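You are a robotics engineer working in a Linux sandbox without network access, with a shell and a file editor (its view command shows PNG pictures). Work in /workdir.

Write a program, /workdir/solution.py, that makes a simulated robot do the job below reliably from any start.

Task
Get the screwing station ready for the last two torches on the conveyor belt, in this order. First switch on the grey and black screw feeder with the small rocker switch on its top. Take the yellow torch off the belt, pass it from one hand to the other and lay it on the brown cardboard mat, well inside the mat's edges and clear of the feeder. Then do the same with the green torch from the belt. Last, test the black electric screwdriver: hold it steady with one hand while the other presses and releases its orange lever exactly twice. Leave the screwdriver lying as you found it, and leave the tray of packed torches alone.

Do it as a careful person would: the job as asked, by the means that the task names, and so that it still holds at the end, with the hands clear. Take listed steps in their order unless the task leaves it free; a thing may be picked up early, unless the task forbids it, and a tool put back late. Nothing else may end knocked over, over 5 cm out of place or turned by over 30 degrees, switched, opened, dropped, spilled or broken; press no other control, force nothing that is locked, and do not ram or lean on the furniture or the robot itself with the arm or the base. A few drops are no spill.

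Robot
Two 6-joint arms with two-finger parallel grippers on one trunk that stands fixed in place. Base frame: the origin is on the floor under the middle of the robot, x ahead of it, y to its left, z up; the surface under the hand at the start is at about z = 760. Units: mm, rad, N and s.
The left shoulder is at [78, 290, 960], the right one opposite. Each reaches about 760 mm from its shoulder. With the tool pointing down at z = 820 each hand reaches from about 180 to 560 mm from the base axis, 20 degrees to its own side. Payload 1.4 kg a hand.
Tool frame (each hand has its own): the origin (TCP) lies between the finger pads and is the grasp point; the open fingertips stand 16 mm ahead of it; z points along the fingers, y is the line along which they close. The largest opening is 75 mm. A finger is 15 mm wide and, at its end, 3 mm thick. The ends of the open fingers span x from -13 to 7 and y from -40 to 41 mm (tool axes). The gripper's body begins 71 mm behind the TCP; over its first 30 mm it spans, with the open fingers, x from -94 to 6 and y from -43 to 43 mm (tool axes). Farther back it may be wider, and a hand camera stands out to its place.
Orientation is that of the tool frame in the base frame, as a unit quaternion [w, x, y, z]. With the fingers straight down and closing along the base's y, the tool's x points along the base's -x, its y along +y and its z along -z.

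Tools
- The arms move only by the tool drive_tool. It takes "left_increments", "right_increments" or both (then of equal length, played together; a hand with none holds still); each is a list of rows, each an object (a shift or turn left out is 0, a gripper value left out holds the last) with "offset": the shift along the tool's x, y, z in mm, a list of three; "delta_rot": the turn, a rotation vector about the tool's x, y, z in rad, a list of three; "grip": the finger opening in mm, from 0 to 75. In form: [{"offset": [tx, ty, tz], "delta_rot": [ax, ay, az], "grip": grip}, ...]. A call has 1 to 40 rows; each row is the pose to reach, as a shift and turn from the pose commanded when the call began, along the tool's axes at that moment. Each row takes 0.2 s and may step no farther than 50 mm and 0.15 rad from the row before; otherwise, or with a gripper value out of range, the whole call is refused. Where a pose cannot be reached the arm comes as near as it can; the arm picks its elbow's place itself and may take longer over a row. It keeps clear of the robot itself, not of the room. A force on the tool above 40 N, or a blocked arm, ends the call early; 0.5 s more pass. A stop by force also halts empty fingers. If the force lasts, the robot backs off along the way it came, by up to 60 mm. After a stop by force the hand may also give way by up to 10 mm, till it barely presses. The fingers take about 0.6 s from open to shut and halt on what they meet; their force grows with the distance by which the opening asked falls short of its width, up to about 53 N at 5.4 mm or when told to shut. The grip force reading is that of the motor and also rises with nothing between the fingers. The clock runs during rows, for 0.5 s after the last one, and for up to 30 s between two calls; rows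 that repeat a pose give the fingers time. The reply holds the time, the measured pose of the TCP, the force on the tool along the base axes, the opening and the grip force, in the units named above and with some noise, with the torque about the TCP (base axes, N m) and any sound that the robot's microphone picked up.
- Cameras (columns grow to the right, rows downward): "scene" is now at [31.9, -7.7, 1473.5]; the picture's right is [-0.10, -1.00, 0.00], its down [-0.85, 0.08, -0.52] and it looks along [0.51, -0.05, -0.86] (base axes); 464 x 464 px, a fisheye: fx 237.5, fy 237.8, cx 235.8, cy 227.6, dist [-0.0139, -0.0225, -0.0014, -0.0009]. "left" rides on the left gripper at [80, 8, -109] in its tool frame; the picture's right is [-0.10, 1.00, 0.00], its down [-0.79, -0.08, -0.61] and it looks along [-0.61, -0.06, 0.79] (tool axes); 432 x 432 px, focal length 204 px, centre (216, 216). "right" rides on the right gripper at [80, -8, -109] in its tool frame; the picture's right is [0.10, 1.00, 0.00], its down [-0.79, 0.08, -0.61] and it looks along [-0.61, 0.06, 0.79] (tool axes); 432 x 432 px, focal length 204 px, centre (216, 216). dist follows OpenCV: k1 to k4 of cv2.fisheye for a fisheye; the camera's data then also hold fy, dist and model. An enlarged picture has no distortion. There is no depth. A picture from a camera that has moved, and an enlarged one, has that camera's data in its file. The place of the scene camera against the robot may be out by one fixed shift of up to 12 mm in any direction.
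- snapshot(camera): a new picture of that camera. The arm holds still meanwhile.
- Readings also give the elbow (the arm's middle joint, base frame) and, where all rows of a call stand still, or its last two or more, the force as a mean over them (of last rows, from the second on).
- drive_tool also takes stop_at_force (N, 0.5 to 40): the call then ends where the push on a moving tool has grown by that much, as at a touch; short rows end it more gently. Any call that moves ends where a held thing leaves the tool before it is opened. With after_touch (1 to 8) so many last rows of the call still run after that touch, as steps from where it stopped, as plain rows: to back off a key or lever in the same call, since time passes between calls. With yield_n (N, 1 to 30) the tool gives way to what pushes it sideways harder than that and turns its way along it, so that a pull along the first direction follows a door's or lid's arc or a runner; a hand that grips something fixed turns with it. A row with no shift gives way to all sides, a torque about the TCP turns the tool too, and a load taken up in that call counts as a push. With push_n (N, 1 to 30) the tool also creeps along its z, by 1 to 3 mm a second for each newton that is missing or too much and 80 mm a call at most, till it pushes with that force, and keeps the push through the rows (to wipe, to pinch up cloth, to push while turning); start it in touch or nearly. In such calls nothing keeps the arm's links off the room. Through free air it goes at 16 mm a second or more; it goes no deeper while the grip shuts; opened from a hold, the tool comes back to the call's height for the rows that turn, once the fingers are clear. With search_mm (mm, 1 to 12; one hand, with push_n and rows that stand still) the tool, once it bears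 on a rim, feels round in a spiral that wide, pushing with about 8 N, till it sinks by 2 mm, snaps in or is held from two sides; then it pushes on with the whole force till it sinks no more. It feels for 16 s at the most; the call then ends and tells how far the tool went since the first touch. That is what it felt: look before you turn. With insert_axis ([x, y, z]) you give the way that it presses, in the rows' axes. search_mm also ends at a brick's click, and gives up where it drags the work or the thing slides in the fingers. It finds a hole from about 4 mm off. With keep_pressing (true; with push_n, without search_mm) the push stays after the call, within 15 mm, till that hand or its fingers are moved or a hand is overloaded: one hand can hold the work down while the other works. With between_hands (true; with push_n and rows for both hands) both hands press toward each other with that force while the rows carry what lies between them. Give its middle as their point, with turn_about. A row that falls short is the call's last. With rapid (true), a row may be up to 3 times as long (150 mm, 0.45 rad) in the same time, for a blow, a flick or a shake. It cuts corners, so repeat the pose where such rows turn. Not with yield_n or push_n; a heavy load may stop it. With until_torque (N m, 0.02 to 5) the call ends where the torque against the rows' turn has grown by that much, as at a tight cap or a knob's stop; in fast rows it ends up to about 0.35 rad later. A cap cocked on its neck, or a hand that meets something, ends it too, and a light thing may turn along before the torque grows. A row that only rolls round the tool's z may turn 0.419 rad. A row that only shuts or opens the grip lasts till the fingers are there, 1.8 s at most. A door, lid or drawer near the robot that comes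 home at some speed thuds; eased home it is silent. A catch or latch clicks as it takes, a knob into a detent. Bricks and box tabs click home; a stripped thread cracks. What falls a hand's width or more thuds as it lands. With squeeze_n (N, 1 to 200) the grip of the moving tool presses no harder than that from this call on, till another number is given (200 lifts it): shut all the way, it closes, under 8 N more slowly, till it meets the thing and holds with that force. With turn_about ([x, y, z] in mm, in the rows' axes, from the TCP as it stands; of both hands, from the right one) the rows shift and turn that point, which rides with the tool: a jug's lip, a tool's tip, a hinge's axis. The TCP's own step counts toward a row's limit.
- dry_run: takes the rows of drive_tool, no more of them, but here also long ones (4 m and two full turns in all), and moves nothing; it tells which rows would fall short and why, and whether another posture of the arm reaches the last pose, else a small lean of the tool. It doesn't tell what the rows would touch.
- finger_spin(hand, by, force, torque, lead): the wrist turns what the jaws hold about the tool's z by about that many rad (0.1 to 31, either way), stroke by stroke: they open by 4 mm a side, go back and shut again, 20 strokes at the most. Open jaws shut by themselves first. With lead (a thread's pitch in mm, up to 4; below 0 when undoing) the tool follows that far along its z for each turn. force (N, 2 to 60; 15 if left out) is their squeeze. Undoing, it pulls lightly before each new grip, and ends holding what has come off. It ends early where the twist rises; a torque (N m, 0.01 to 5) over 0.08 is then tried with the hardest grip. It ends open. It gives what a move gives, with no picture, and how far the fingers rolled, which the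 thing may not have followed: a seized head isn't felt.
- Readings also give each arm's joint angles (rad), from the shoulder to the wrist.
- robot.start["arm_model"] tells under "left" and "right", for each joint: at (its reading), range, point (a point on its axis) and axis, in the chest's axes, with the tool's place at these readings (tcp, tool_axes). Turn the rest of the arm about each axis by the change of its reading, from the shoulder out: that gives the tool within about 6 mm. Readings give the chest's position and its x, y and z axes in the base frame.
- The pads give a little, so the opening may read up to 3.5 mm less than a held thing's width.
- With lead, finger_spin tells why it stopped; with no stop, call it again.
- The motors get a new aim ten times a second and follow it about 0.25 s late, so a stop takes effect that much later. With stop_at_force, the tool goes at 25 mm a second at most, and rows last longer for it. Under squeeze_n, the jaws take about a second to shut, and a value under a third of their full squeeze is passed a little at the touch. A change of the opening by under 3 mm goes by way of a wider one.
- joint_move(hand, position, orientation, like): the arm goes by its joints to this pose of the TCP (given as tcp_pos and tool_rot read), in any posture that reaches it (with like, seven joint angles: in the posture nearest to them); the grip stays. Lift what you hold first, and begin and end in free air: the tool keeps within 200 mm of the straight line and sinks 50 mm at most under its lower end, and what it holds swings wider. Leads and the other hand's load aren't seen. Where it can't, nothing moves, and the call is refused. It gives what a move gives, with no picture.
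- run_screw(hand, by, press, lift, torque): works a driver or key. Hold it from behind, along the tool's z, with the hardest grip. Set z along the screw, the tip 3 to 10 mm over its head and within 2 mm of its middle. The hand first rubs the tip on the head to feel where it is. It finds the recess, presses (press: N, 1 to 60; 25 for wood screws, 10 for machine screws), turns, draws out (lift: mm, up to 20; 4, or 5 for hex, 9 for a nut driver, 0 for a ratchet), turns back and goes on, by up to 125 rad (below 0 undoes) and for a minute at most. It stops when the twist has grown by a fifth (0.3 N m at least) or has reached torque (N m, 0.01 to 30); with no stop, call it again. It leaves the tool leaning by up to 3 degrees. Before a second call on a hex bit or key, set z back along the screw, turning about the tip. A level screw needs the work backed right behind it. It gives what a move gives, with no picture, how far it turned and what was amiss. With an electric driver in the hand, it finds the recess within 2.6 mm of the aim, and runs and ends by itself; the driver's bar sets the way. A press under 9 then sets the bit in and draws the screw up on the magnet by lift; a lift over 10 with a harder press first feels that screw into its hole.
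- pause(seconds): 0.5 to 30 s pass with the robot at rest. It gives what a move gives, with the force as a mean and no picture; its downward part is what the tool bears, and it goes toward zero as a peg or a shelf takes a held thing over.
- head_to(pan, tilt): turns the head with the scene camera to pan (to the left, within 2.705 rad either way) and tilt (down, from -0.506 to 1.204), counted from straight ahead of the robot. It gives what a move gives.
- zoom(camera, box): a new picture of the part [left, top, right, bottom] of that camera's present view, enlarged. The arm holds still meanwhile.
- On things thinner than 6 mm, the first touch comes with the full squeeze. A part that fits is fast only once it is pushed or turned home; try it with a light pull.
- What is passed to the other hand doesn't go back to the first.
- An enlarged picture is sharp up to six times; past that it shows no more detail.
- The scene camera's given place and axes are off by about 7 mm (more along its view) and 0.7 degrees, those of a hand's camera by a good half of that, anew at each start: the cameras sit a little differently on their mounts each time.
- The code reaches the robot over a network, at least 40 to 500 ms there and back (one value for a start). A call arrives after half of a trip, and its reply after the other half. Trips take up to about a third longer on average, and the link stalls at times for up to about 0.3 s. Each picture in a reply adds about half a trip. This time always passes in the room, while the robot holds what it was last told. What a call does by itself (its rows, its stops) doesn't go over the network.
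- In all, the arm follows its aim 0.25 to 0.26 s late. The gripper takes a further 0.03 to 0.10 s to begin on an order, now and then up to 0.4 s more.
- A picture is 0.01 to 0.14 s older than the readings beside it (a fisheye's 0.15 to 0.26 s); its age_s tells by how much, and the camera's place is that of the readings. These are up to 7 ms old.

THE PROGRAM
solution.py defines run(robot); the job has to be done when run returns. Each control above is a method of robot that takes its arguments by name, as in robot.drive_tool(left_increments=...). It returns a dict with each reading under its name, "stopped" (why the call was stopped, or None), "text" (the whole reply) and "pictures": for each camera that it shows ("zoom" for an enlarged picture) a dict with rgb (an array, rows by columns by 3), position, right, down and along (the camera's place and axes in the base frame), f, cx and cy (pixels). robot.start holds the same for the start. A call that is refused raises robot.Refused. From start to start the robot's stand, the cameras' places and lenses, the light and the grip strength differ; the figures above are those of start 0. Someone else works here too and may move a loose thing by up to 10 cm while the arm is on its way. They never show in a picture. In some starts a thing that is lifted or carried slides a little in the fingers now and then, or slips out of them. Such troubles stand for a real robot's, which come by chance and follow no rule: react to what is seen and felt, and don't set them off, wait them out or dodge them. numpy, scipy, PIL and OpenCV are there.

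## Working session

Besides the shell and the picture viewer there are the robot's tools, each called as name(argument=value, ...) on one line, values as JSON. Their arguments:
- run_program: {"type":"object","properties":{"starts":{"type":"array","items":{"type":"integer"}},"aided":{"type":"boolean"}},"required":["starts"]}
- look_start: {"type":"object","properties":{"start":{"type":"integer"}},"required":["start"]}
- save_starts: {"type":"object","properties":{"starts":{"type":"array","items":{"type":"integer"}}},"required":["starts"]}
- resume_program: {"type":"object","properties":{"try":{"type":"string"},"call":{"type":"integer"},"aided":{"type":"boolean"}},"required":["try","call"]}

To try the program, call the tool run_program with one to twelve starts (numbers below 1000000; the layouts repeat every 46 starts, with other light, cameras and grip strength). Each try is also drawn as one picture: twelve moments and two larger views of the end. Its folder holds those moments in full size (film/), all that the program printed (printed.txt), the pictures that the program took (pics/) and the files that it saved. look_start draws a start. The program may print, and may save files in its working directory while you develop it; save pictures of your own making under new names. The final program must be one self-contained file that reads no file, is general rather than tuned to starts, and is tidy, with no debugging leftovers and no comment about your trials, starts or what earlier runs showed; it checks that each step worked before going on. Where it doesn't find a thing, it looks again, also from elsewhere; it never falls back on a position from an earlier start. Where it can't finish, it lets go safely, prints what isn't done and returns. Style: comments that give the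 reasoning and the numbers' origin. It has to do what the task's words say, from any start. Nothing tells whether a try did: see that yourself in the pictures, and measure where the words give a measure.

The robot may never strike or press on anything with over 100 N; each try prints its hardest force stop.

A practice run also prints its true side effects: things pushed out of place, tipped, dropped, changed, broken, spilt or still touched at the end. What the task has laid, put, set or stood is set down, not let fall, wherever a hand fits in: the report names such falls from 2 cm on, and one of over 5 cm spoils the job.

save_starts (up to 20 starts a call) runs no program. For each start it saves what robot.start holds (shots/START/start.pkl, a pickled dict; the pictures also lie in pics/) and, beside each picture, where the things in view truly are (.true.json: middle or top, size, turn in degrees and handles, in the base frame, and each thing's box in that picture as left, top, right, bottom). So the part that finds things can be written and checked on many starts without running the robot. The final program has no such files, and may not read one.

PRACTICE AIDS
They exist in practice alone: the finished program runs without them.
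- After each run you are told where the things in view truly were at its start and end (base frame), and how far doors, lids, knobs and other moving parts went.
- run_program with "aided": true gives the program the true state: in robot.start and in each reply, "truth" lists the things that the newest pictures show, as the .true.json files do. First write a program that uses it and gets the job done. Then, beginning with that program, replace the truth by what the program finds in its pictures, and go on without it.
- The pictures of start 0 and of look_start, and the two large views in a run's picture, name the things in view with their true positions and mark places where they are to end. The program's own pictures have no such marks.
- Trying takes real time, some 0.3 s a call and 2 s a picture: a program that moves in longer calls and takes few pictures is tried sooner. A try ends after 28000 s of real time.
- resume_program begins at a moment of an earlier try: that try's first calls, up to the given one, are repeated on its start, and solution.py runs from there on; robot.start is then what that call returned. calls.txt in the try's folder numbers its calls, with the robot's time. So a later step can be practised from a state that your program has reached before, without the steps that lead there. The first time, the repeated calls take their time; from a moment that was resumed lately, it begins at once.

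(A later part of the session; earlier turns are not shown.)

```bash
cd /workdir && sed -n 1,480p solution.py
```

```text
"""Get the screwing station ready: feeder on, two torches passed and laid, screwdriver tested.

The scene camera finds things to about 2 cm, anew before every step, since they may be
moved. Each hand then closes in by its own camera, fitting the thing's outline, so that
only the place of the thing against the fingers counts and the arm's errors drop out.
A step that goes wrong raises Trouble; the hands then let go safely and it is tried again.
"""

import contextlib
import itertools

import cv2
import numpy as np
from scipy import ndimage
from scipy.optimize import differential_evolution
from scipy.spatial.distance import cdist
from scipy.spatial.transform import Rotation

BENCH_Z = 760.0  # given with the task; belt and mat lie within 2 mm of it


class Trouble(Exception):
    """A step did not work; the caller lets go, looks again and may repeat it."""


def best_of(options, least):
    """Of pairs of score and choice the best choice; None if no score reaches least."""
    score, choice = max(options, key=lambda option: option[0], default=(least, None))
    return choice if score >= least else None


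# ------------------------------------------------------------------ geometry
# A pose is a 4 x 4 matrix. Lengths are in mm, angles in degrees.

def unit(v):
    return np.asarray(v, float) / np.linalg.norm(v, axis=-1, keepdims=True)


def shift(x=0.0, y=0.0, z=0.0):
    pose = np.eye(4)
    pose[:3, 3] = x, y, z
    return pose


def twist(offset, rotation):
    pose = shift(*offset)
    pose[:3, :3] = cv2.Rodrigues(np.asarray(rotation, float))[0]
    return pose


def turn(axis, degrees):
    return twist((0, 0, 0), np.eye(3)["xyz".index(axis)] * np.radians(degrees))


def tilted(pitch):
    """The tool with its fingers down, then swung forward (to +x) by pitch."""
    return turn("y", 180 - pitch)


def rotvec(pose):
    return Rotation.from_matrix(pose[:3, :3]).as_rotvec()


def inv(pose):
    return np.linalg.inv(pose)


def apply(pose, points):
    return np.asarray(points, float) @ pose[:3, :3].T + pose[:3, 3]


def heading(v):
    return np.degrees(np.arctan2(v[1], v[0]))


def level(pose):
    """The same place and heading, with z straight up."""
    return shift(*pose[:3, 3]) @ turn("z", heading(pose[:3, 0]))


def roll_to_top(pose):
    """The turn about a pose's x that makes its z point most nearly up."""
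    return heading((pose[2, 2], -pose[2, 1]))


def gap(a, b):
    """Distance and angle between two poses."""
    step = inv(a) @ b
    return np.linalg.norm(step[:3, 3]), np.degrees(np.linalg.norm(rotvec(step)))


def part_way(a, b, share):
    step = inv(a) @ b
    return a @ twist(step[:3, 3] * share, rotvec(step) * share)


def path_through(poses, mm, degrees):
    """Steps of at most mm and degrees from the first pose through the others."""
    path = []
    for a, b in zip(poses, poses[1:]):
        count = max(1, int(np.ceil(np.max(np.divide(gap(a, b), (mm, degrees))))))
        path += [part_way(a, b, k / count) for k in range(1, count + 1)]
    return path


def section(x, half_width, half_height, corner):
    """Points round a cross-section at x: a rectangle with rounded corners."""
    angles = (np.arange(32) + 0.5) * np.pi / 16
    ring = np.c_[np.cos(angles), np.sin(angles)]
    flats = np.sign(ring) * (half_width - corner, half_height - corner)
    return np.c_[np.full(32, x), flats + corner * ring]


def lathe(*profile):
    """Points of a round part along x, from pairs of x and radius."""
    return np.vstack([section(x, r, r, r) for x, r in profile])


def lattice(*axes):
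    return np.array(list(itertools.product(*axes)), float)


class Box:
    """A block that spans xs and ys about a pose and rises top mm over the bench."""

    def __init__(self, pose, xs, ys, top):
        self.inverse = inv(shift(z=-pose[2, 3]) @ level(pose))
        self.low, self.high = np.transpose([xs, ys, (0, BENCH_Z + top)])

    @classmethod
    def around(cls, points, top):
        middle, sides, angle = cv2.minAreaRect(points.astype(np.float32))
        return cls(shift(*middle) @ turn("z", angle), *np.outer(sides, (-0.5, 0.5)), top)

    def distance(self, points):
        p = apply(self.inverse, points)
        return np.linalg.norm(p - np.clip(p, self.low, self.high), axis=-1)

    def margin(self, points):
        """How far points lie inside the block's edges, seen from above."""
        p = apply(self.inverse, points)
        return np.minimum(p - self.low, self.high - p)[..., :2].min(-1)


def clearance(balls, boxes, others=None):
    """The least distance from spheres (x, y, z, radius) to boxes and to other spheres."""
    distances = [np.full(len(balls), np.inf)] + [box.distance(balls[:, :3]) for box in boxes]
    if others is not None:
        distances.append(np.min(cdist(balls[:, :3], others[:, :3]) - others[:, 3], axis=1))
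    return np.min(np.min(distances, axis=0) - balls[:, 3])


# ------------------------------------------------------------------ pictures

def plastic(rgb):
    """High on both torch colours, which lack blue; the ratio keeps it high in shade."""
    g, b = rgb[..., 1], rgb[..., 2]
    return 0.3 * (g - b) + 130 * np.clip((g - b) / (g + 10), 0.3, 1)


def redness(rgb):
    """Over 80 on the lever and on the rocker's mark, under 45 on the mat."""
    return rgb[..., 0] - rgb[..., 1]


def colours(rgb):
    """Masks by colour. Ratios hold in light and shade; least differences keep grain out.

    Red over green is about 0.3 on green, 1.15 on yellow, 1.45 on cardboard and over 2
    on orange and red; of these two only orange has clearly more green than blue.
    """
    r, g, b = np.moveaxis(rgb, -1, 0)
    vivid = (g - b > 45) & (g - b > 0.55 * g)
    warm = (r - g > 50) & (r > 1.75 * g)
    return {"green": vivid & (r < 0.75 * g),
            "yellow": vivid & (r >= 0.75 * g) & (r < 1.4 * g),
            "orange": warm & (g - b >= 0.15 * (r - g)),
            "red": (r - g > 25) & (r > 1.35 * g) & (g - b < 0.15 * (r - g)),
            "brown": ~warm & ~vivid & (r > 1.12 * g) & (r > 1.3 * b) & (r > 30),
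            "dull": ~vivid & ~warm}


def exposure(rgb, usual):
    """A wide picture's brightness against the usual; a fisheye's black corners don't count."""
    return rgb[cv2.blur(rgb, (3, 3)).max(2) > 3].mean() / usual


def colour_cast(rgb):
    """The gain and tint that the scene camera gives to greys, of which the wall has most."""
    gain = exposure(rgb, 77)  # the mean brightness that the colour limits are set for
    pixels = cv2.blur(rgb, (5, 5)).reshape(-1, 3) / gain
    pixels = pixels[(pixels.min(1) > 40) & (pixels.max(1) < 240)]
    tints, cast = pixels / pixels.mean(1, keepdims=True), np.ones(3)
    for tolerance in (0.35, 0.18, 0.1):  # closes in on the commonest near-grey
        cast = np.median(tints[np.ptp(tints / cast, axis=1) < tolerance], axis=0)
    return gain * cast


def patches(mask, least):
    """The mask of each connected patch of at least so many cells, largest first."""
    labels, _ = ndimage.label(mask)
    sizes = np.bincount(labels.ravel())
    return [labels == i for i in np.argsort(-sizes) if i and sizes[i] >= least]


class Picture:
    """A picture with its camera, whose stated place is put right by correction."""

    def __init__(self, data, correction=(0, 0, 0), cast=1):
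        self.rgb = cv2.GaussianBlur((data["rgb"] / cast).astype(np.float32), (0, 0), 0.7)
        self.size = np.array(self.rgb.shape[1::-1])
        self.eye = np.add(data["position"], correction)
        self.pose = shift(*self.eye)
        self.pose[:3, :3] = np.transpose([data["right"], data["down"], data["along"]])
        self.f = data["f"]
        self.centre = np.array([data["cx"], data["cy"]]) - 0.5  # as array indices
        self.dist = data.get("dist")
        self.hand, self.fingers = None, []  # of a hand's camera: the tool, its fingers' outlines

    def depth(self, points):
        return np.maximum((points - self.eye) @ self.pose[:3, 2], 5)

    def project(self, points):
        p = apply(inv(self.pose), points)
        if self.dist is None:
            return self.centre + self.f * p[..., :2] / np.maximum(p[..., 2:], 5)
        r = np.linalg.norm(p[..., :2], axis=-1, keepdims=True) + 1e-9
        angle = np.arctan2(r, p[..., 2:])
        angle *= np.polyval([*self.dist[::-1], 1], angle ** 2)
        return self.centre + self.f * angle * p[..., :2] / r

    def rays(self, pixels):
        """Rays through pixels of a picture without distortion."""
        return (pixels - self.centre) / self.f @ self.pose[:3, :2].T + self.pose[:3, 2]

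    def colour_at(self, points):
        """The colours seen at an array (rows by columns) of points; black out of view."""
        return cv2.remap(self.rgb, self.project(points).astype(np.float32), None, cv2.INTER_LINEAR)

    def shows(self, points):
        """Which points are in view; the fingers hide only what lies beyond their near face."""
        pixels = self.project(points)
        shown = np.all((pixels >= 2) & (pixels < self.size - 3), axis=-1)
        for finger in self.fingers:
            shown &= ~finger.covers(pixels, 3) | (apply(inv(self.hand), points)[:, 0] > 6)
        return shown

    def box_round(self, points, margin):
        """A square to enlarge, margin mm wider than the points; at most six times."""
        pixels = self.project(points)
        half = np.ptp(pixels, axis=0).max() / 2 + margin * self.f / self.depth(points).mean()
        half = int(np.clip(half, self.size[0] / 12, self.size[0] / 2))
        middle = np.clip((pixels.min(0) + pixels.max(0)) / 2, half, self.size - half).astype(int)
        return [*(middle - half).tolist(), *(middle + half).tolist()]


class Hull:
    """The outline of a convex part in a picture."""

    def __init__(self, pic, pose, points):
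        pixels = pic.project(apply(pose, points))
        order = cv2.convexHull(pixels.astype(np.float32), returnPoints=False).ravel()
        self.points, self.pixels = points[order], pixels[order]
        self.depths = pic.depth(apply(pose, self.points))
        sides = np.roll(self.pixels, -1, 0) - self.pixels
        self.lengths = np.linalg.norm(sides, axis=1) + 1e-9
        self.normals = sides[:, ::-1] * (1, -1) / self.lengths[:, None]

    def covers(self, pixels, margin):
        return (pixels @ self.normals.T - np.sum(self.pixels * self.normals, 1)).max(1) < margin

    def edge(self, count):
        """Points of the part evenly spread over its outline, and the outward normals."""
        ends = np.cumsum(self.lengths)
        along = (np.arange(count) + 0.5) / count * ends[-1]
        i = np.searchsorted(ends, along)
        j = (i + 1) % len(ends)
        t = 1 - (ends[i] - along) / self.lengths[i]
        t = t * self.depths[i] / (t * self.depths[i] + (1 - t) * self.depths[j])  # perspective
        return self.points[i] + t[:, None] * (self.points[j] - self.points[i]), self.normals[i]


def sample(field, pixels):
    return ndimage.map_coordinates(field, [pixels[..., 1], pixels[..., 0]], order=1, mode="nearest")


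def find_edges(field, pixels, normals, span):
    """How far along each normal the field falls most steeply, and how steeply."""
    steps = np.arange(-span - 2, span + 2.1, 0.5)
    profile = sample(field, pixels[:, None] + steps[:, None] * normals[:, None])
    fall, steps = profile[:, :-4] - profile[:, 4:], steps[2:-2]
    best = 1 + np.argmax((fall * np.exp(-0.5 * (steps / span) ** 2))[:, 1:-1], axis=1)
    before, peak, after = (fall[np.arange(len(best)), best + k] for k in (-1, 0, 1))
    fine = 0.25 * (after - before) / np.maximum(2 * peak - before - after, 1e-3)
    return steps[best] + np.clip(fine, -0.5, 0.5), peak


def align(pic, thing, guess, reach, tip):
    """Lay a thing's model roughly on its colour, within reach mm and tip degrees of pitch."""
    options = []
    scale = pic.f / np.maximum(pic.depth(apply(guess, thing.EXTENT)), 40).mean()
    field = cv2.GaussianBlur(thing.field(pic.rgb), (0, 0), 1.2 * scale)
    for pitch in tip * np.array([0, -0.5, 0.5, -1, 1]):
        pose = guess @ turn("y", pitch)
        points, normals = thing.outline(pic, pose)
        points = apply(pose, points)
        scales = pic.f / np.maximum(pic.depth(points), 40)[:, None]  # pixels to the mm
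        across = np.linalg.svd([points.mean(0) - pic.eye])[2][1:]
        shifts = lattice(*[np.arange(-reach, reach + 1, max(1.5, reach / 28))] * 2) @ across
        pixels = pic.project(points + shifts[:, None])
        # In the right place there is colour 2 mm inside the outline and none 2 mm outside.
        inside, outside = (sample(field, pixels + mm * scales * normals) for mm in (-2, 2))
        contrast = np.mean(inside - outside, 1)
        options.append((contrast.max(), shift(*shifts[contrast.argmax()]) @ pose))
    return best_of(options, -np.inf)


def fit(pic, thing, guess, spread, reach=0):
    """Move a thing's model until its outline lies on the edges of its colour.

    spread tells how far the guess may be off (mm along and degrees about the thing's
    axes); it settles what the picture leaves open. With reach, a coarse search comes
    first. Gives the pose and the share of the outline that was found there.
    """
    field = thing.field(pic.rgb)
    pose = align(pic, thing, guess, reach, 1.5 * spread[4]) if reach else guess
    stiffness = 1 / np.r_[spread[:3], np.radians(spread[3:])] ** 2
    grain = max(0.7, thing.GRAIN * pic.f / pic.depth(pose[:3, 3]))  # pixels
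    for span in grain * np.array([14, 11, 8, 8, 5, 5, 4]):  # the search narrows as the fit improves
        points, normals = thing.outline(pic, pose)
        shown = pic.shows(apply(pose, points))
        if shown.sum() < 20:
            return pose, 0.0
        points, normals = points[shown], normals[shown]
        pixels = pic.project(apply(pose, points))
        offsets, falls = find_edges(field, pixels, normals, span)
        edges = pixels + offsets[:, None] * normals
        trust = np.clip(falls / 10 - 0.5, 0, 1)  # noise alone falls by less than 5
        nudges = [twist(d[:3], d[3:]) for d in 1e-3 * np.eye(6)]
        for _ in range(4):
            miss, *others = (np.sum((edges - pic.project(apply(pose @ n, points))) * normals, 1)
                             for n in [np.eye(4), *nudges])
            slopes = (miss - np.array(others)) / 1e-3
            # Stray edges fade out. Neighbours share their errors, so all count as 30.
            weights = trust / (1 + (miss / (0.3 * span)) ** 2) ** 2 * 30 / len(miss) / grain ** 2
            back = inv(pose) @ guess
            step = np.linalg.solve(
                (slopes * weights) @ slopes.T + np.diag(stiffness),
                slopes @ (weights * miss) + stiffness * np.r_[back[:3, 3], rotvec(back)])
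            pose = pose @ twist(step[:3], step[3:])
    grains = np.maximum(grain, thing.GRAIN * pic.f / pic.depth(apply(pose, points)))  # near parts
    return pose, np.mean((np.abs(miss) < 2.5 * grains) & (trust > 0.3))


# ------------------------------------------------------------------ things
# Their shapes and sizes are measured from enlarged pictures of them. Where they lie is
# never assumed: pose is where the scene camera last saw them.

class Thing:
    """What fit and the hands need to know of a thing."""

    EXTENT = None  # points that a picture of it should take in
    GRAIN = None  # how exact its model is, mm
    SWAY = (5, 5, 5)  # how far its angles may be off at a hand's first look
    pose = None

    def looks_right(self, pic, pose):
        return True


class Torch(Thing):
    """Axes: origin in the middle, x towards the head, z out of the side that is uppermost.

    The model has its solar panel on top; roll turns it to the side that it lies on. The
    half with the panel has the colour that names the torch, the rest has the other.
    """

    BODY = np.vstack([section(-84, 18, 14.3, 7.6), section(-80.5, 19.8, 16, 9.5),
                      section(32, 20.4, 18, 11)])
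    HEAD = lathe((30, 19), (40, 23.3), (50, 26.4), (60, 27.5), (76, 27.5), (84, 26))
    PANEL = lattice((-58.5, 30.3), (-12, 12), (17.4,))
    RIM = np.vstack([lattice((-84, -40, 0), (-20, 20), (0,)), lattice((45, 84), (-27, 27), (0,))])
    LYING = shift(z=BENCH_Z + 23) @ turn("y", -3)  # the thick head raises its end
    EXTENT, GRAIN = np.vstack([BODY, HEAD]), 0.55
    field = staticmethod(plastic)

    def __init__(self, colour, roll=0):
        self.name = colour + " torch"
        self.colour = colour
        self.underside = "green" if colour == "yellow" else "yellow"
        self.roll = turn("x", roll)
        self.pose = None
        self.first_place = None  # where it lay on the belt
        self.taker = None  # the arm that it has been passed to
        self.set_down = False  # whether it last left a hand by being set down

    def outline(self, pic, pose):
        """Points of the model on its edges, and the picture directions out of the plastic."""
        pose = pose @ self.roll
        body, head, panel = (Hull(pic, pose, part) for part in (self.BODY, self.HEAD, self.PANEL))
        edges = []
        for part, other in ((body, head), (head, body)):
            points, normals = part.edge(70)
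            x, y, z = points.T  # the white plug and side lamps break the coloured outline
            plug, lamps = (x < -60) & (abs(y) < 12) & (z < 0), (abs(x - 12) < 24) & (abs(z) < 12)
            keep = ~(plug | lamps | other.covers(pic.project(apply(pose, points)), 1))
            edges.append((points[keep], normals[keep]))
        eye = apply(inv(pose), pic.eye)
        if eye[2] - 18 > 0.15 * np.linalg.norm(eye):  # the panel is not seen edge on
            points, normals = panel.edge(60)
            keep = (eye[0] < 60) | ~head.covers(pic.project(apply(pose, points)), 2)
            edges.append((points[keep], -normals[keep]))
        points, normals = (np.vstack(column) for column in zip(*edges))
        return apply(self.roll, points), normals

    def likeness(self, pic, pose):
        """The share of spots facing the camera that have the colour they should have."""
        pose = pose @ self.roll
        # Spots round the head and on the body's corners, off the seam between the halves.
        angles = np.radians([-160, -130, -90, -50, -20, 20, 50, 90, 130, 160])
        spots = [((x, 27 * y, 27 * z), (0, y, z)) for x in (56, 74)
                 for y, z in zip(np.cos(angles), np.sin(angles))]
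        spots += [((x, 17 * y, 14 * z), unit((0, y, z)))
                  for x, y, z in lattice((-66, -45, -25), (-1, 1), (-1, 1))]
        names = [self.colour if point[2] > 0 else self.underside for point, _ in spots]
        spots += [((x, 0, 18 * z), (0, 0, z)) for z, x in lattice((1, -1), (-18, -12, -6, 0))]
        names += ["dull"] * 4 + [self.underside] * 4  # the panel is black, or white with glare
        points, normals = (np.array(column, float) for column in zip(*spots))
        facing = np.sum(unit(apply(inv(pose), pic.eye) - points) * normals, 1) > 0.3
        points = apply(pose, points)
        seen = colours(pic.colour_at(points[None])[0])
        right = np.array([seen[name][i] for i, name in enumerate(names)])
        facing &= pic.shows(points)
        return (right[facing].sum() + 1) / (facing.sum() + 1)

    def looks_right(self, pic, pose):
        end_on = abs(unit(apply(inv(pose), pic.eye))[0]) > 0.9  # no spots to judge by
        return end_on or self.likeness(pic, pose) > 0.6

    @staticmethod
    def balls(pose):
        """Spheres (x, y, z, radius) that fill body and head."""
        return np.array([(*apply(pose, (x, 0, 0)), 28 if x > 40 else 22)
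                         for x in range(-64, 65, 25)])

    def boxes(self):
        return [Box(self.pose, (-84, 35), (-21, 21), 44), Box(self.pose, (35, 84), (-28, 28), 56)]


class Feeder(Thing):
    """Axes: origin on the rocker's red mark, x to the back, y along the rocker to its pivot."""

    name = "feeder's switch"
    MARK = lattice((-2.58, 2.58), (-3.83, 3.83), (-0.5, 0))
    MARK_Z = BENCH_Z + 148
    EXTENT, GRAIN, SWAY = MARK, 0.12, (24, 3, 3)  # the rocker tips through 24 degrees
    field = staticmethod(redness)

    def outline(self, pic, pose):
        return Hull(pic, pose, self.MARK).edge(60)

    def boxes(self):
        return [Box(self.pose, (-104, 23), (-13, 112), 148),
                Box(self.pose, (-156, -104), (-13, 112), 82),  # the step in front
                Box(self.pose, (-156, -104), (25, 75), 117)]  # the screw guide on it


class Screwdriver(Thing):
    """Axes: origin on its axis under the lever's middle, x to the bit, z through the lever."""

    name = "screwdriver"
    LEVER = np.vstack([lattice((-46,), (-6, 6), (20.5, 23.5)),
                       lattice((46,), (-6, 6), (22.5, 25.5))])
    RING = lathe((136, 5.6), (145, 5.6))
    AXIS_Z = BENCH_Z + 22
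    EXTENT, GRAIN = np.vstack([LEVER, RING]), 0.35
    field = staticmethod(redness)

    def outline(self, pic, pose):
        """Its black body has no clear edges, so the orange lever and ring stand for it."""
```

```bash
cd /workdir && sed -n 480,940p solution.py
```

```text
        """Its black body has no clear edges, so the orange lever and ring stand for it."""
        lever, ring = Hull(pic, pose, self.LEVER), Hull(pic, pose, self.RING)
        weight = np.clip(lever.lengths.sum() / ring.lengths.sum(), 0.7, 2)  # less when end on
        edges = [lever.edge(int(45 * weight))]
        if unit(apply(inv(pose), pic.eye) - (140, 0, 0))[0] > -0.8:  # else the body hides it
            edges.append(ring.edge(45))
        return [np.vstack(column) for column in zip(*edges)]

    def boxes(self):
        return [Box(self.pose, (-140, 117), (-22, 22), 46),
                Box(self.pose, (117, 176), (-6, 6), 28)]  # the bit


# ------------------------------------------------------------------ the bench from above

CELL = 2  # mm; GRID covers all that the hands can reach
GRID = np.moveaxis(np.mgrid[130:870:CELL, -520:520:CELL], 0, -1).astype(float)


class Overview:
    """Two overlapping pictures of the scene camera, of the bench's left and right half."""

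    def __init__(self, left, right):
        self.left, self.right = left, right

    def picture_of(self, pose):
        return self.left if pose[1, 3] > 0 else self.right

    def plan(self, z):
        """The colours over GRID; true to scale for whatever lies at height z."""
        points = np.insert(GRID, 2, z, axis=2)
        left, right = self.left.colour_at(points), self.right.colour_at(points)
        return np.where(GRID[..., 1:] > 0, left, right)

    def torch_cells(self, z):
        seen = colours(self.plan(z))
        return ndimage.binary_closing(seen["yellow"] | seen["green"])

    def find_mat(self):
        """The rectangle round the largest brown area, so glare and things on it don't count."""
        brown = ndimage.binary_opening(colours(self.plan(BENCH_Z))["brown"], iterations=2)
        found = patches(brown, (200 / CELL) ** 2)
        return Box.around(GRID[found[0]], 2) if found else None

    def find_tray(self):
        """The largest heap of torches; it is 135 mm high and overhangs its tray."""
        heap = ndimage.binary_fill_holes(self.torch_cells(BENCH_Z + 95))
        found = patches(ndimage.binary_closing(heap, iterations=3), (140 / CELL) ** 2)
        return Box.around(GRID[found[0]], 135) if found else None

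    def find_feeder(self):
        """A small red mark in the corner of a grey top, whose edges give the heading."""
        rgb = self.plan(Feeder.MARK_Z)
        grey = np.ptp(rgb, axis=2) < 8 + 0.25 * rgb.max(2)
        slopes = sum(k * ndimage.gaussian_filter(rgb.mean(2), 1.5, order)
                     for k, order in ((1, (1, 0)), (1j, (0, 1))))
        options = []
        for cells in patches(colours(rgb)["red"], 4):
            mark = GRID[cells].mean(0)
            near = slopes[grey & (np.linalg.norm(GRID - mark, axis=2) < 120)]
            # In the fourth power, edges at right angles to each other agree.
            edges = np.degrees(np.angle(np.sum(near ** 4 / (abs(near) ** 2 + 1e-6)))) / 4
            for yaw in edges + np.arange(0, 360, 90):
                x, y = np.moveaxis((GRID - mark) @ turn("z", yaw)[:2, :2], 2, 0)
                # The top, a little inside its edges, has to be grey and the belt behind not.
                top = (x > -100) & (x < 15) & (y > -8) & (y < 108)
                behind = (x > 35) & (x < 60) & (y > -8) & (y < 108)
                share = (grey[top].sum() - 2 * grey[behind].sum()) * CELL ** 2 / (115 * 116)
                options.append((share, shift(*mark, Feeder.MARK_Z) @ turn("z", yaw)))
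        return best_of(options, 0.75)

    def find_screwdriver(self):
        """A long orange strip, with a small orange ring in line with it."""
        seen = colours(self.plan(Screwdriver.AXIS_Z))
        rings = [GRID[cells].mean(0) for cells in patches(seen["orange"] | seen["red"], 6)]
        for cells in patches(colours(self.plan(Screwdriver.AXIS_Z + 18))["orange"], 100):
            lever = GRID[cells].mean(0)
            along = np.linalg.svd(GRID[cells] - lever, full_matrices=False)[2][0]
            for ring, way in itertools.product(rings, (along, -along)):
                pose = shift(*lever, Screwdriver.AXIS_Z) @ turn("z", heading(way))
                x, y, _ = apply(inv(pose), (*ring, 0))
                if abs(x - 140) < 20 and abs(y) < 30:  # y tells how far it has rolled
                    roll = np.degrees(np.arcsin(np.clip(y / 22, -1, 1)))
                    pose = pose @ shift(y=y) @ turn("x", roll)
                    pic = self.picture_of(pose @ shift(45))
                    pose, found = fit(pic, Screwdriver(), pose, (5, 1, 1, 15, 1, 1))
                    if found > 0.7:
                        return pose
        return None

    def find_torches(self, tray):
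        """Poses of torch-shaped patches outside the tray, the clearest first."""
        def shape(offsets, yaw, wider):
            x, y = np.moveaxis(offsets @ turn("z", yaw)[:2, :2], 2, 0)
            inside = (abs(x) < 86 + wider) & (abs(y) < np.interp(x, (30, 55), (21, 28)) + wider)
            return inside, inside & ((x > 32) | (abs(y) > 12))  # without panel and plug

        # A lying torch shows at about 30 mm. The heap stands 65 mm higher, and so hides
        # what lies behind it along the line of sight.
        points = np.insert(GRID, 2, BENCH_Z + 30, axis=2)
        sight = self.left.eye - points
        free = tray.distance(points + 65 * sight / sight[..., 2:]) > 4
        cells = (self.torch_cells(BENCH_Z + 30) & free).astype(np.float32)
        offsets = np.moveaxis(np.mgrid[-104:105:CELL, -104:105:CELL], 0, -1)
        yaws, stencils, poses = range(0, 360, 10), [], []
        for yaw in yaws:
            inside, coloured = shape(offsets, yaw, 0)
            rim = shape(offsets, yaw, 10)[0] & ~inside
            stencils.append(coloured / coloured.sum() - 0.5 * rim / rim.sum())
        while True:
            scores = np.array([cv2.filter2D(cells, -1, stencil, borderType=cv2.BORDER_CONSTANT)
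                               for stencil in stencils])
            if scores.max() < 0.42:  # colour within and none around: a torch scores about 0.7
                return poses
            which, *cell = np.unravel_index(scores.argmax(), scores.shape)
            place = GRID[tuple(cell)]
            poses.append(shift(*place) @ turn("z", yaws[which]) @ Torch.LYING)
            cells[shape(GRID - place, yaws[which], 3)[0]] = 0

    def match(self, colour, patch, roll):
        """How well a patch shows that torch lying on that side, and the fitted torch."""
        pic, torch = self.picture_of(patch), Torch(colour, roll)
        guesses = [level(patch) @ turn("z", yaw) @ turn("y", -3) for yaw in (0, 180)]
        fits = [fit(pic, torch, guess, (10, 10, 1, 5, 1, 10)) for guess in guesses]
        torch.pose, found = max(fits, key=lambda result: result[1])
        return torch.likeness(pic, torch.pose) if found > 0.5 else 0, torch


# ------------------------------------------------------------------ arms

FINGERTIP = shift(5.5, 0, 15.5)  # the edge of the shut fingers that a tilted hand presses with


class Arm:
    """One arm: its moves, its camera, its reach and the room that it takes up.

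    pose is where the tool is read to be and aim where it has been told to be; the soft
    joints leave up to a centimetre between them. Both include offset, which makes them
    agree with the scene camera, so that all planning can use that camera's positions.
    """

    def __init__(self, robot, name):
        self.robot, self.name = robot, name
        self.side = 1 if name == "left" else -1
        self.offset = np.zeros(3)
        self.read(robot.start)
        self.aim = self.first_pose = self.pose
        self.first_view = Picture(robot.start["pictures"][name])
        self.dimness = min(1, exposure(self.first_view.rgb, 60))  # darker views are brightened
        self.mount = np.zeros(3)  # how far the camera sits from its stated place, tool axes
        self.load = None  # the torch in the fingers
        self.hold = None  # its pose in the tool's frame
        self.clicks = 0  # how many were heard while this arm moved

        # Lengths and limits from the robot's own model, so that reach can be judged for
        # many poses at once. Its third joint is fixed.
        model, joints = robot.start["arm_model"][name], [0, 1, 3, 4, 5, 6]
        chest = np.array(robot.start["chest position"])
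        points, axes = np.array(model["point"])[joints] + chest, np.array(model["axis"])[joints]
        tool = shift(*(model["tcp"] + chest))
        tool[:3, :3] = np.transpose(model["tool_axes"])
        wrist = points[5] + axes[5] * ((points[4] - points[5]) @ axes[5])
        self.wrist = apply(inv(tool), wrist)
        self.shoulder = np.r_[points[0, :2], points[1, 2]]
        self.links = np.linalg.norm(np.diff([self.shoulder, *points[1:4], wrist], axis=0), axis=1)
        senses = np.sign([axes[0, 2], 1, 1, 1, axes[4] @ np.cross(axes[1], tool[:3, 2]),
                          axes[5] @ tool[:3, 2]])
        travel = (np.transpose(model["range"]) - model["at"])[:, joints]
        self.limits = np.sort(self.posture(tool)[0] + senses * travel, axis=0)

    def posture(self, pose):
        """Joint angles for a pose, the reach left over, and the elbow and forearm's end."""
        offset, upper, lower, last = self.links
        wrist = apply(pose, self.wrist) - self.shoulder - self.offset
        out, up, z = unit(wrist * (1, 1, 0)), np.array([0, 0, 1]), pose[:3, 2]
        side = np.array([-out[1], out[0], 0])
        dip = np.arctan2(-z[2], z @ out)
        x, y = wrist @ out - offset - last * np.cos(dip), wrist[2] + last * np.sin(dip)
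        cosine = (x * x + y * y - upper ** 2 - lower ** 2) / (2 * upper * lower)
        bend = np.arccos(np.clip(cosine, -1, 1))
        lift = np.arctan2(-y, x) - np.arctan2(lower * np.sin(bend), upper + lower * np.cos(bend))
        angles = [np.arctan2(out[1], out[0]), lift, bend, dip - lift - bend,
                  -np.arcsin(np.clip(z @ side, -1, 1)), np.arctan2(*side @ pose[:3, :2])]
        base = self.shoulder + self.offset + offset * out
        elbow = base + upper * (np.cos(lift) * out - np.sin(lift) * up)
        return np.array(angles), upper + lower - np.hypot(x, y), elbow, base + x * out + y * up

    def slack(self, pose):
        """The reserve in mm at a pose; a degree to a joint's limit counts as 3 mm."""
        angles, spare, _, _ = self.posture(pose)
        low, high = self.limits
        return min(spare, 3 * np.degrees(np.min([angles - low, high - angles])))

    def balls(self, pose, opening, loaded=True):
        """Spheres (x, y, z, radius) that fill hand and forearm, after the task's figures."""
        finger = np.array([(1, 2, 11, 5), (-2, 3, -4, 8), (-6, 4, -22, 11), (-28, 3, -32, 10),
                           (-8, 9, -50, 14), (-36, 7, -52, 14), (-62, 3, -56, 12)], float)
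        finger[:, 1] += opening / 2
        body = [(x, y, -76, 17) for x, y in lattice((-78, -12), (-28, 0, 28))]
        body += [(-44, 0, -100, 40), (-44, 0, -135, 35), (*self.wrist, 40)]
        camera = [(86, 8 * self.side, -117, 18), (55, 0, -122, 14), (22, 0, -120, 16)]
        balls = np.vstack([finger, finger * (1, -1, 1, 1), body, camera])
        if self.load and loaded:
            balls = np.vstack([balls, Torch.balls(self.hold)])
        forearm = np.linspace(*self.posture(pose)[2:], 6)
        return np.vstack([np.c_[apply(pose, balls[:, :3]), balls[:, 3]], np.c_[forearm, [40] * 6]])

    def read(self, reply):
        w, *xyz = reply[self.name + "_tool_rot"]
        self.pose = shift(*(reply[self.name + "_tcp_pos"] + self.offset))
        self.pose[:3, :3] = Rotation.from_quat([*xyz, w]).as_matrix()
        self.opening = reply[self.name + "_opening"]
        self.force = np.array(reply[self.name + "_wrist_force"])

    def agree(self, seen, known):
        """Renew offset from one thing's pose by this hand and by the scene camera."""
        change = shift(*(known - seen)[:2, 3])
        self.offset = self.offset + change[:3, 3]
        self.pose, self.aim = change @ self.pose, change @ self.aim
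        return change @ seen

    def drive(self, path, grip=None, **options):
        """Play a path of up to 40 poses, one to a row."""
        steps = [inv(self.aim) @ pose for pose in path]
        rows = [{"offset": step[:3, 3].tolist(), "delta_rot": rotvec(step).tolist()}
                for step in steps]
        if grip is not None:
            rows[0]["grip"] = grip
        reply = self.robot.drive_tool(**{self.name + "_increments": rows}, **options)
        self.read(reply)
        self.clicks += sum(line.count("click") for line in reply["text"].splitlines()
                           if line.startswith("heard"))
        if reply["stopped"] or (len(path) > 1 and "out of reach" in reply["text"]):
            # The robot doesn't tell where its aim was left: take the nearest on the path.
            self.aim = min(path_through([self.aim, *path], 4, 1),
                           key=lambda pose: np.dot(gap(pose, self.pose), (1, 3)))
            if gap(self.aim, self.pose)[0] > 20:
                self.aim = self.pose
            raise Trouble(reply["stopped"] or f"the {self.name} hand could not reach")
        self.aim = path[-1]
        if self.load and self.opening < 25:  # a torch is 29 mm thick or more; pads give 3.5
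            raise Trouble(f"the {self.load.name} has slipped out of the {self.name} hand")

    def move(self, *stops, speed=10, grip=None):
        """Go through poses in straight lines, speed mm to a row, and come to rest.

        The turn of a row grows with speed and stays under the 8.6 degrees allowed.
        """
        path = path_through([self.aim, *stops], speed, 2 + speed / 6) + [stops[-1]]
        for first in range(0, len(path), 40):
            self.drive(path[first:first + 40], grip if first == 0 else None)

    def settle(self, goal, tolerance):
        """Go to a pose, aiming past it by as much as the joints lag, but never hard."""
        for _ in range(4):
            lag = np.clip((self.aim - self.pose)[:3, 3], -22, 22)
            self.move(shift(*lag) @ goal)
            if gap(self.pose, goal)[0] < tolerance:
                break

    def grip(self, opening, squeeze=200):
        """Move the fingers, then wait out their delay of up to half a second."""
        self.drive([self.aim], opening, squeeze_n=squeeze)
        self.drive([self.aim] * 2)

    def look(self, points, margin):
        """An enlarged picture of these points from the hand's camera."""
        # The camera rides on the hand, so its first picture tells where any point shows.
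        as_at_first = self.first_pose @ shift(*-self.mount) @ inv(self.pose)
        box = self.first_view.box_round(apply(as_at_first, points), margin)
        pic = Picture(self.robot.zoom(camera=self.name, box=box)["pictures"]["zoom"],
                      self.offset + self.pose[:3, :3] @ self.mount, self.dimness)
        finger = np.vstack([lattice((-4, 6), (0, 3.4), (16,)), lattice((-94, 6), (0, 22), (-56,))])
        pic.hand = self.pose
        pic.fingers = [Hull(pic, self.pose, (finger + (0, self.opening / 2, 0)) * (1, side, 1))
                       for side in (-1, 1)]
        return pic

    def calibrate(self):
        """Place the camera by its view of the open fingertips, dark against the room.

        Its stated place is off by several mm, which is more than the rocker is wide.
        """
        tips = lattice((6,), (-39.2, 39.2), (16,))  # 75 mm apart and 3.4 mm thick
        pic = self.look(apply(self.pose, tips), 18)
        grey = pic.rgb.mean(2)
        between = apply(self.pose, lattice((0,), range(-20, 21), (16,)))
        backdrop = np.median(pic.colour_at(between[None]))
        fingers = [cells for cells in patches(grey < 0.6 * backdrop, 2000) if cells[-1].any()]
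        if not fingers:
            return False
        rays = pic.rays(np.argwhere(np.any(fingers, 0))[:, ::-1]) @ self.pose[:3, :3]
        rays /= rays[:, 2:]
        eye = apply(inv(self.pose), pic.eye)
        across = []
        for tip in tips:
            near = rays[abs(rays[:, 1] - (tip - eye)[1] / (tip - eye)[2]) < 0.15]
            if len(near) < 500:
                return False
            end = near[:, 0].max()
            ray = unit((end, near[near[:, 0] > end - 0.012, 1].mean(), 1))
            across.append(np.eye(3) - np.outer(ray, ray))
        # The camera is where the two sight lines, drawn back from the tips, come closest.
        place = np.linalg.solve(sum(across), sum(a @ tip for a, tip in zip(across, tips)))
        if np.linalg.norm(place - eye) > 18 or np.linalg.norm(across[0] @ (place - tips[0])) > 1.2:
            return False  # far off, or the lines don't meet: something dark passed for a tip
        self.mount = place - eye
        return True

    def see(self, thing, guess, again=True):
        """A thing's pose by the hand's camera.

        Another camera's guess may be 65 mm off. Between two looks of this one the pose
        shifts by 7 mm at most; a wider search could only be led astray by shadows.
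        """
        doubt, sway = (14, np.divide(thing.SWAY, 2)) if again else (65, thing.SWAY)
        pic = self.look(apply(guess, thing.EXTENT), doubt + 6)
        pose, found = fit(pic, thing, guess, (*[doubt / 2] * 3, *sway), doubt)
        moved = gap(pose, guess)[0]
        enough = 0.35 if again and moved < 7 else 0.55  # from close by, glare hides edges
        if found < enough or moved > 1.5 * doubt + 5 or not (again or thing.looks_right(pic, pose)):
            raise Trouble(f"the {thing.name} is not where it was seen")
        return pose

    def close_in(self, thing, seen, stance, heights, tolerance):
        """Go down to stance(seen, height) in stages, looking at the thing after each.

        The hand's true tilt is some degrees off, so only a short last leg comes out right.
        """
        for height in heights:
            self.settle(stance(seen, height), tolerance + height / 8)
            seen = self.see(thing, seen)
        for _ in range(3):
            if gap(self.pose, stance(seen, heights[-1]))[0] < 2 * tolerance:
                return seen
            self.settle(stance(seen, heights[-1]), tolerance)
            seen = self.see(thing, seen)
        if gap(self.pose, stance(seen, heights[-1]))[0] > 3.5 * tolerance:
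            raise Trouble(f"the {self.name} hand does not get to the {thing.name}")
        return seen

    def check_hold(self):
        """See how the torch sits now. The flat fingers only let it slide and pitch."""
        pic = self.look(apply(self.pose @ self.hold, Torch.EXTENT), 25)
        options = []
        for pitch in (0, -10, 10, -22, 22):
            pose, found = fit(pic, self.load, self.pose @ turn("y", pitch) @ self.hold,
                              (8, 1, 5, 2, 6, 1.5))
            options.append((found - abs(pitch) / 200, inv(self.pose) @ pose))
            if found > 0.85:
                break
        self.hold = best_of([*options, (0.6, self.hold)], 0)  # a poor fit changes nothing

    def lower(self):
        """Sink until the load rests: the hand then follows its aim by under a third.

        The force reading is too coarse for this, as the joints' friction shows in it.
        """
        heights = [self.pose[2, 3]]
        self.move(shift(z=-18) @ self.aim, speed=5)
        for count in range(1, 22):
            self.move(shift(z=-4) @ self.aim, speed=2)
            heights.append(self.pose[2, 3])
            under_way = heights[0] - heights[-1] > 15 or count > 6  # not just sticking joints
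            if count > 3 and under_way and heights[-4] - heights[-1] < 4:
                return
        raise Trouble("nothing bears the torch")

    def press(self, contact, way, depth):
        """Push along way, at most depth past the pose contact, until it clicks; draw back.

        A step of 2 mm adds about 3 N. The lever needs up to 8 N and the screwdriver slides
        at 20 N, so the push is given up in between. After the click, one to three more
        steps take the control to its stop.
        """
        start, rest, before, past_click = self.pose, self.force, self.clicks, 0
        for _ in range(24):
            past_click += self.clicks > before
            aside = (contact - self.pose)[:3, 3]
            aside -= way * (aside @ way)  # the soft joints drift sideways; steer against it
            self.move(shift(*(2 * way + np.clip(0.7 * aside, -1.5, 1.5))) @ self.aim, speed=1.5)
            bears = (rest - self.force) @ way > (5 if past_click else 16)
            if bears or past_click == 3 or (self.pose - contact)[:3, 3] @ way > depth:
                break
        self.settle(shift(*-6 * way) @ start, 4)
        return self.clicks > before


# ------------------------------------------------------------------ the job

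GAPE = 62  # opening round a torch (41 mm) or the screwdriver (37 mm)
WELL_INSIDE = 25  # a torch nearer than this to the mat's edge or the feeder is laid again

# Grips on a torch: place along it, heading of the fingers, pitch. For the pass the hands
# lean apart in a V, one at either end of the flat-sided body; upright, their bodies clash.
AT_TAIL, AT_NECK = (-62, 0, 44), (18, 180, 41)
SQUARE = [AT_TAIL, AT_NECK]
# Coming in askew swings the hand's camera aside; the fingers square the torch as they shut.
ASKEW = [(along, yaw + skew, pitch) for skew in (-12, 12, -22, 22) for along, yaw, pitch in SQUARE]
# For a torch that only has to be shifted; the grips nearest its middle come first.
UPRIGHT = [(along, yaw, pitch)
           for along, pitch, yaw in lattice((0, -35, 18, -62), (35, 20, 5), (0, 180))]


def other_end(grip):
    return AT_NECK if grip[0] == AT_TAIL[0] else AT_TAIL


# A stance gives the tool's pose from a thing's pose and a height over the place of contact.
# A higher hand also stands farther back, which keeps the thing in its camera's view.

def torch_stance(grip):
    along, yaw, pitch = grip
    return lambda torch, height: (torch @ shift(along, 0, 2) @ turn("z", yaw)
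                                  @ shift(-0.4 * height, 0, height) @ tilted(pitch))


def holding_stance(screwdriver, height):
    """Astride the body just ahead of the lever, coming from the bit so the ring is in view."""
    return (screwdriver @ turn("x", roll_to_top(screwdriver))
            @ shift(68 + 0.8 * height, 0, 3 + height) @ turn("z", 180) @ tilted(40))


def lever_stance(lean, yaw, pitch):
    """The fingertip over the lever's middle; lean 1 is square to it, 0 is from above."""
    def stance(screwdriver, height):
        slant = (1 - lean) * roll_to_top(screwdriver)
        uphill = -0.07 * slant  # a slanting finger skids about twice that far as the wrist gives
        return (screwdriver @ shift(-0.3 * max(height - 12, 0), uphill, 24.5 + height)
                @ turn("x", slant) @ turn("z", yaw) @ tilted(pitch) @ inv(FINGERTIP))

    return stance


def rocker_stance(feeder, pitch):
    """The fingertip over the mark, 2 mm outward, so that its 7 mm stay clear of the pivot."""
    return lambda mark, height: (shift(*mark[:3, 3]) @ turn("z", heading(feeder[:3, 0]))
                                 @ shift(-0.5 * max(height - 12, 0), -2, height)
                                 @ tilted(pitch) @ inv(FINGERTIP))


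class Station:
    """The bench as last seen, and the steps of the job."""

    LOOKOUTS = ((0.0, 0.95, 0), (0.25, 0.85, 90), (-0.25, 1.05, 160))  # pan, tilt, hands wider
    BENCH = Box(shift(), (0, 1000), (-1000, 1000), 2)
    TRUNK = Box(shift(), (-200, 165), (-400, 400), 140)  # as the robot itself keeps clear of it

    def __init__(self, robot):
        self.robot = robot
        self.arms = [Arm(robot, "left"), Arm(robot, "right")]
        self.torches = [Torch("yellow"), Torch("green")]
        self.feeder, self.screwdriver = Feeder(), Screwdriver()
        self.mat = self.tray = self.scene = self.lookout = None
        self.cast = colour_cast(robot.start["pictures"]["scene"]["rgb"])
        self.rocker_off = None  # the rocker's tilt as it was found
        self.clicks_before_test = None
        self.setbacks = 0  # how often the present step has gone wrong

    # ---- looking
```

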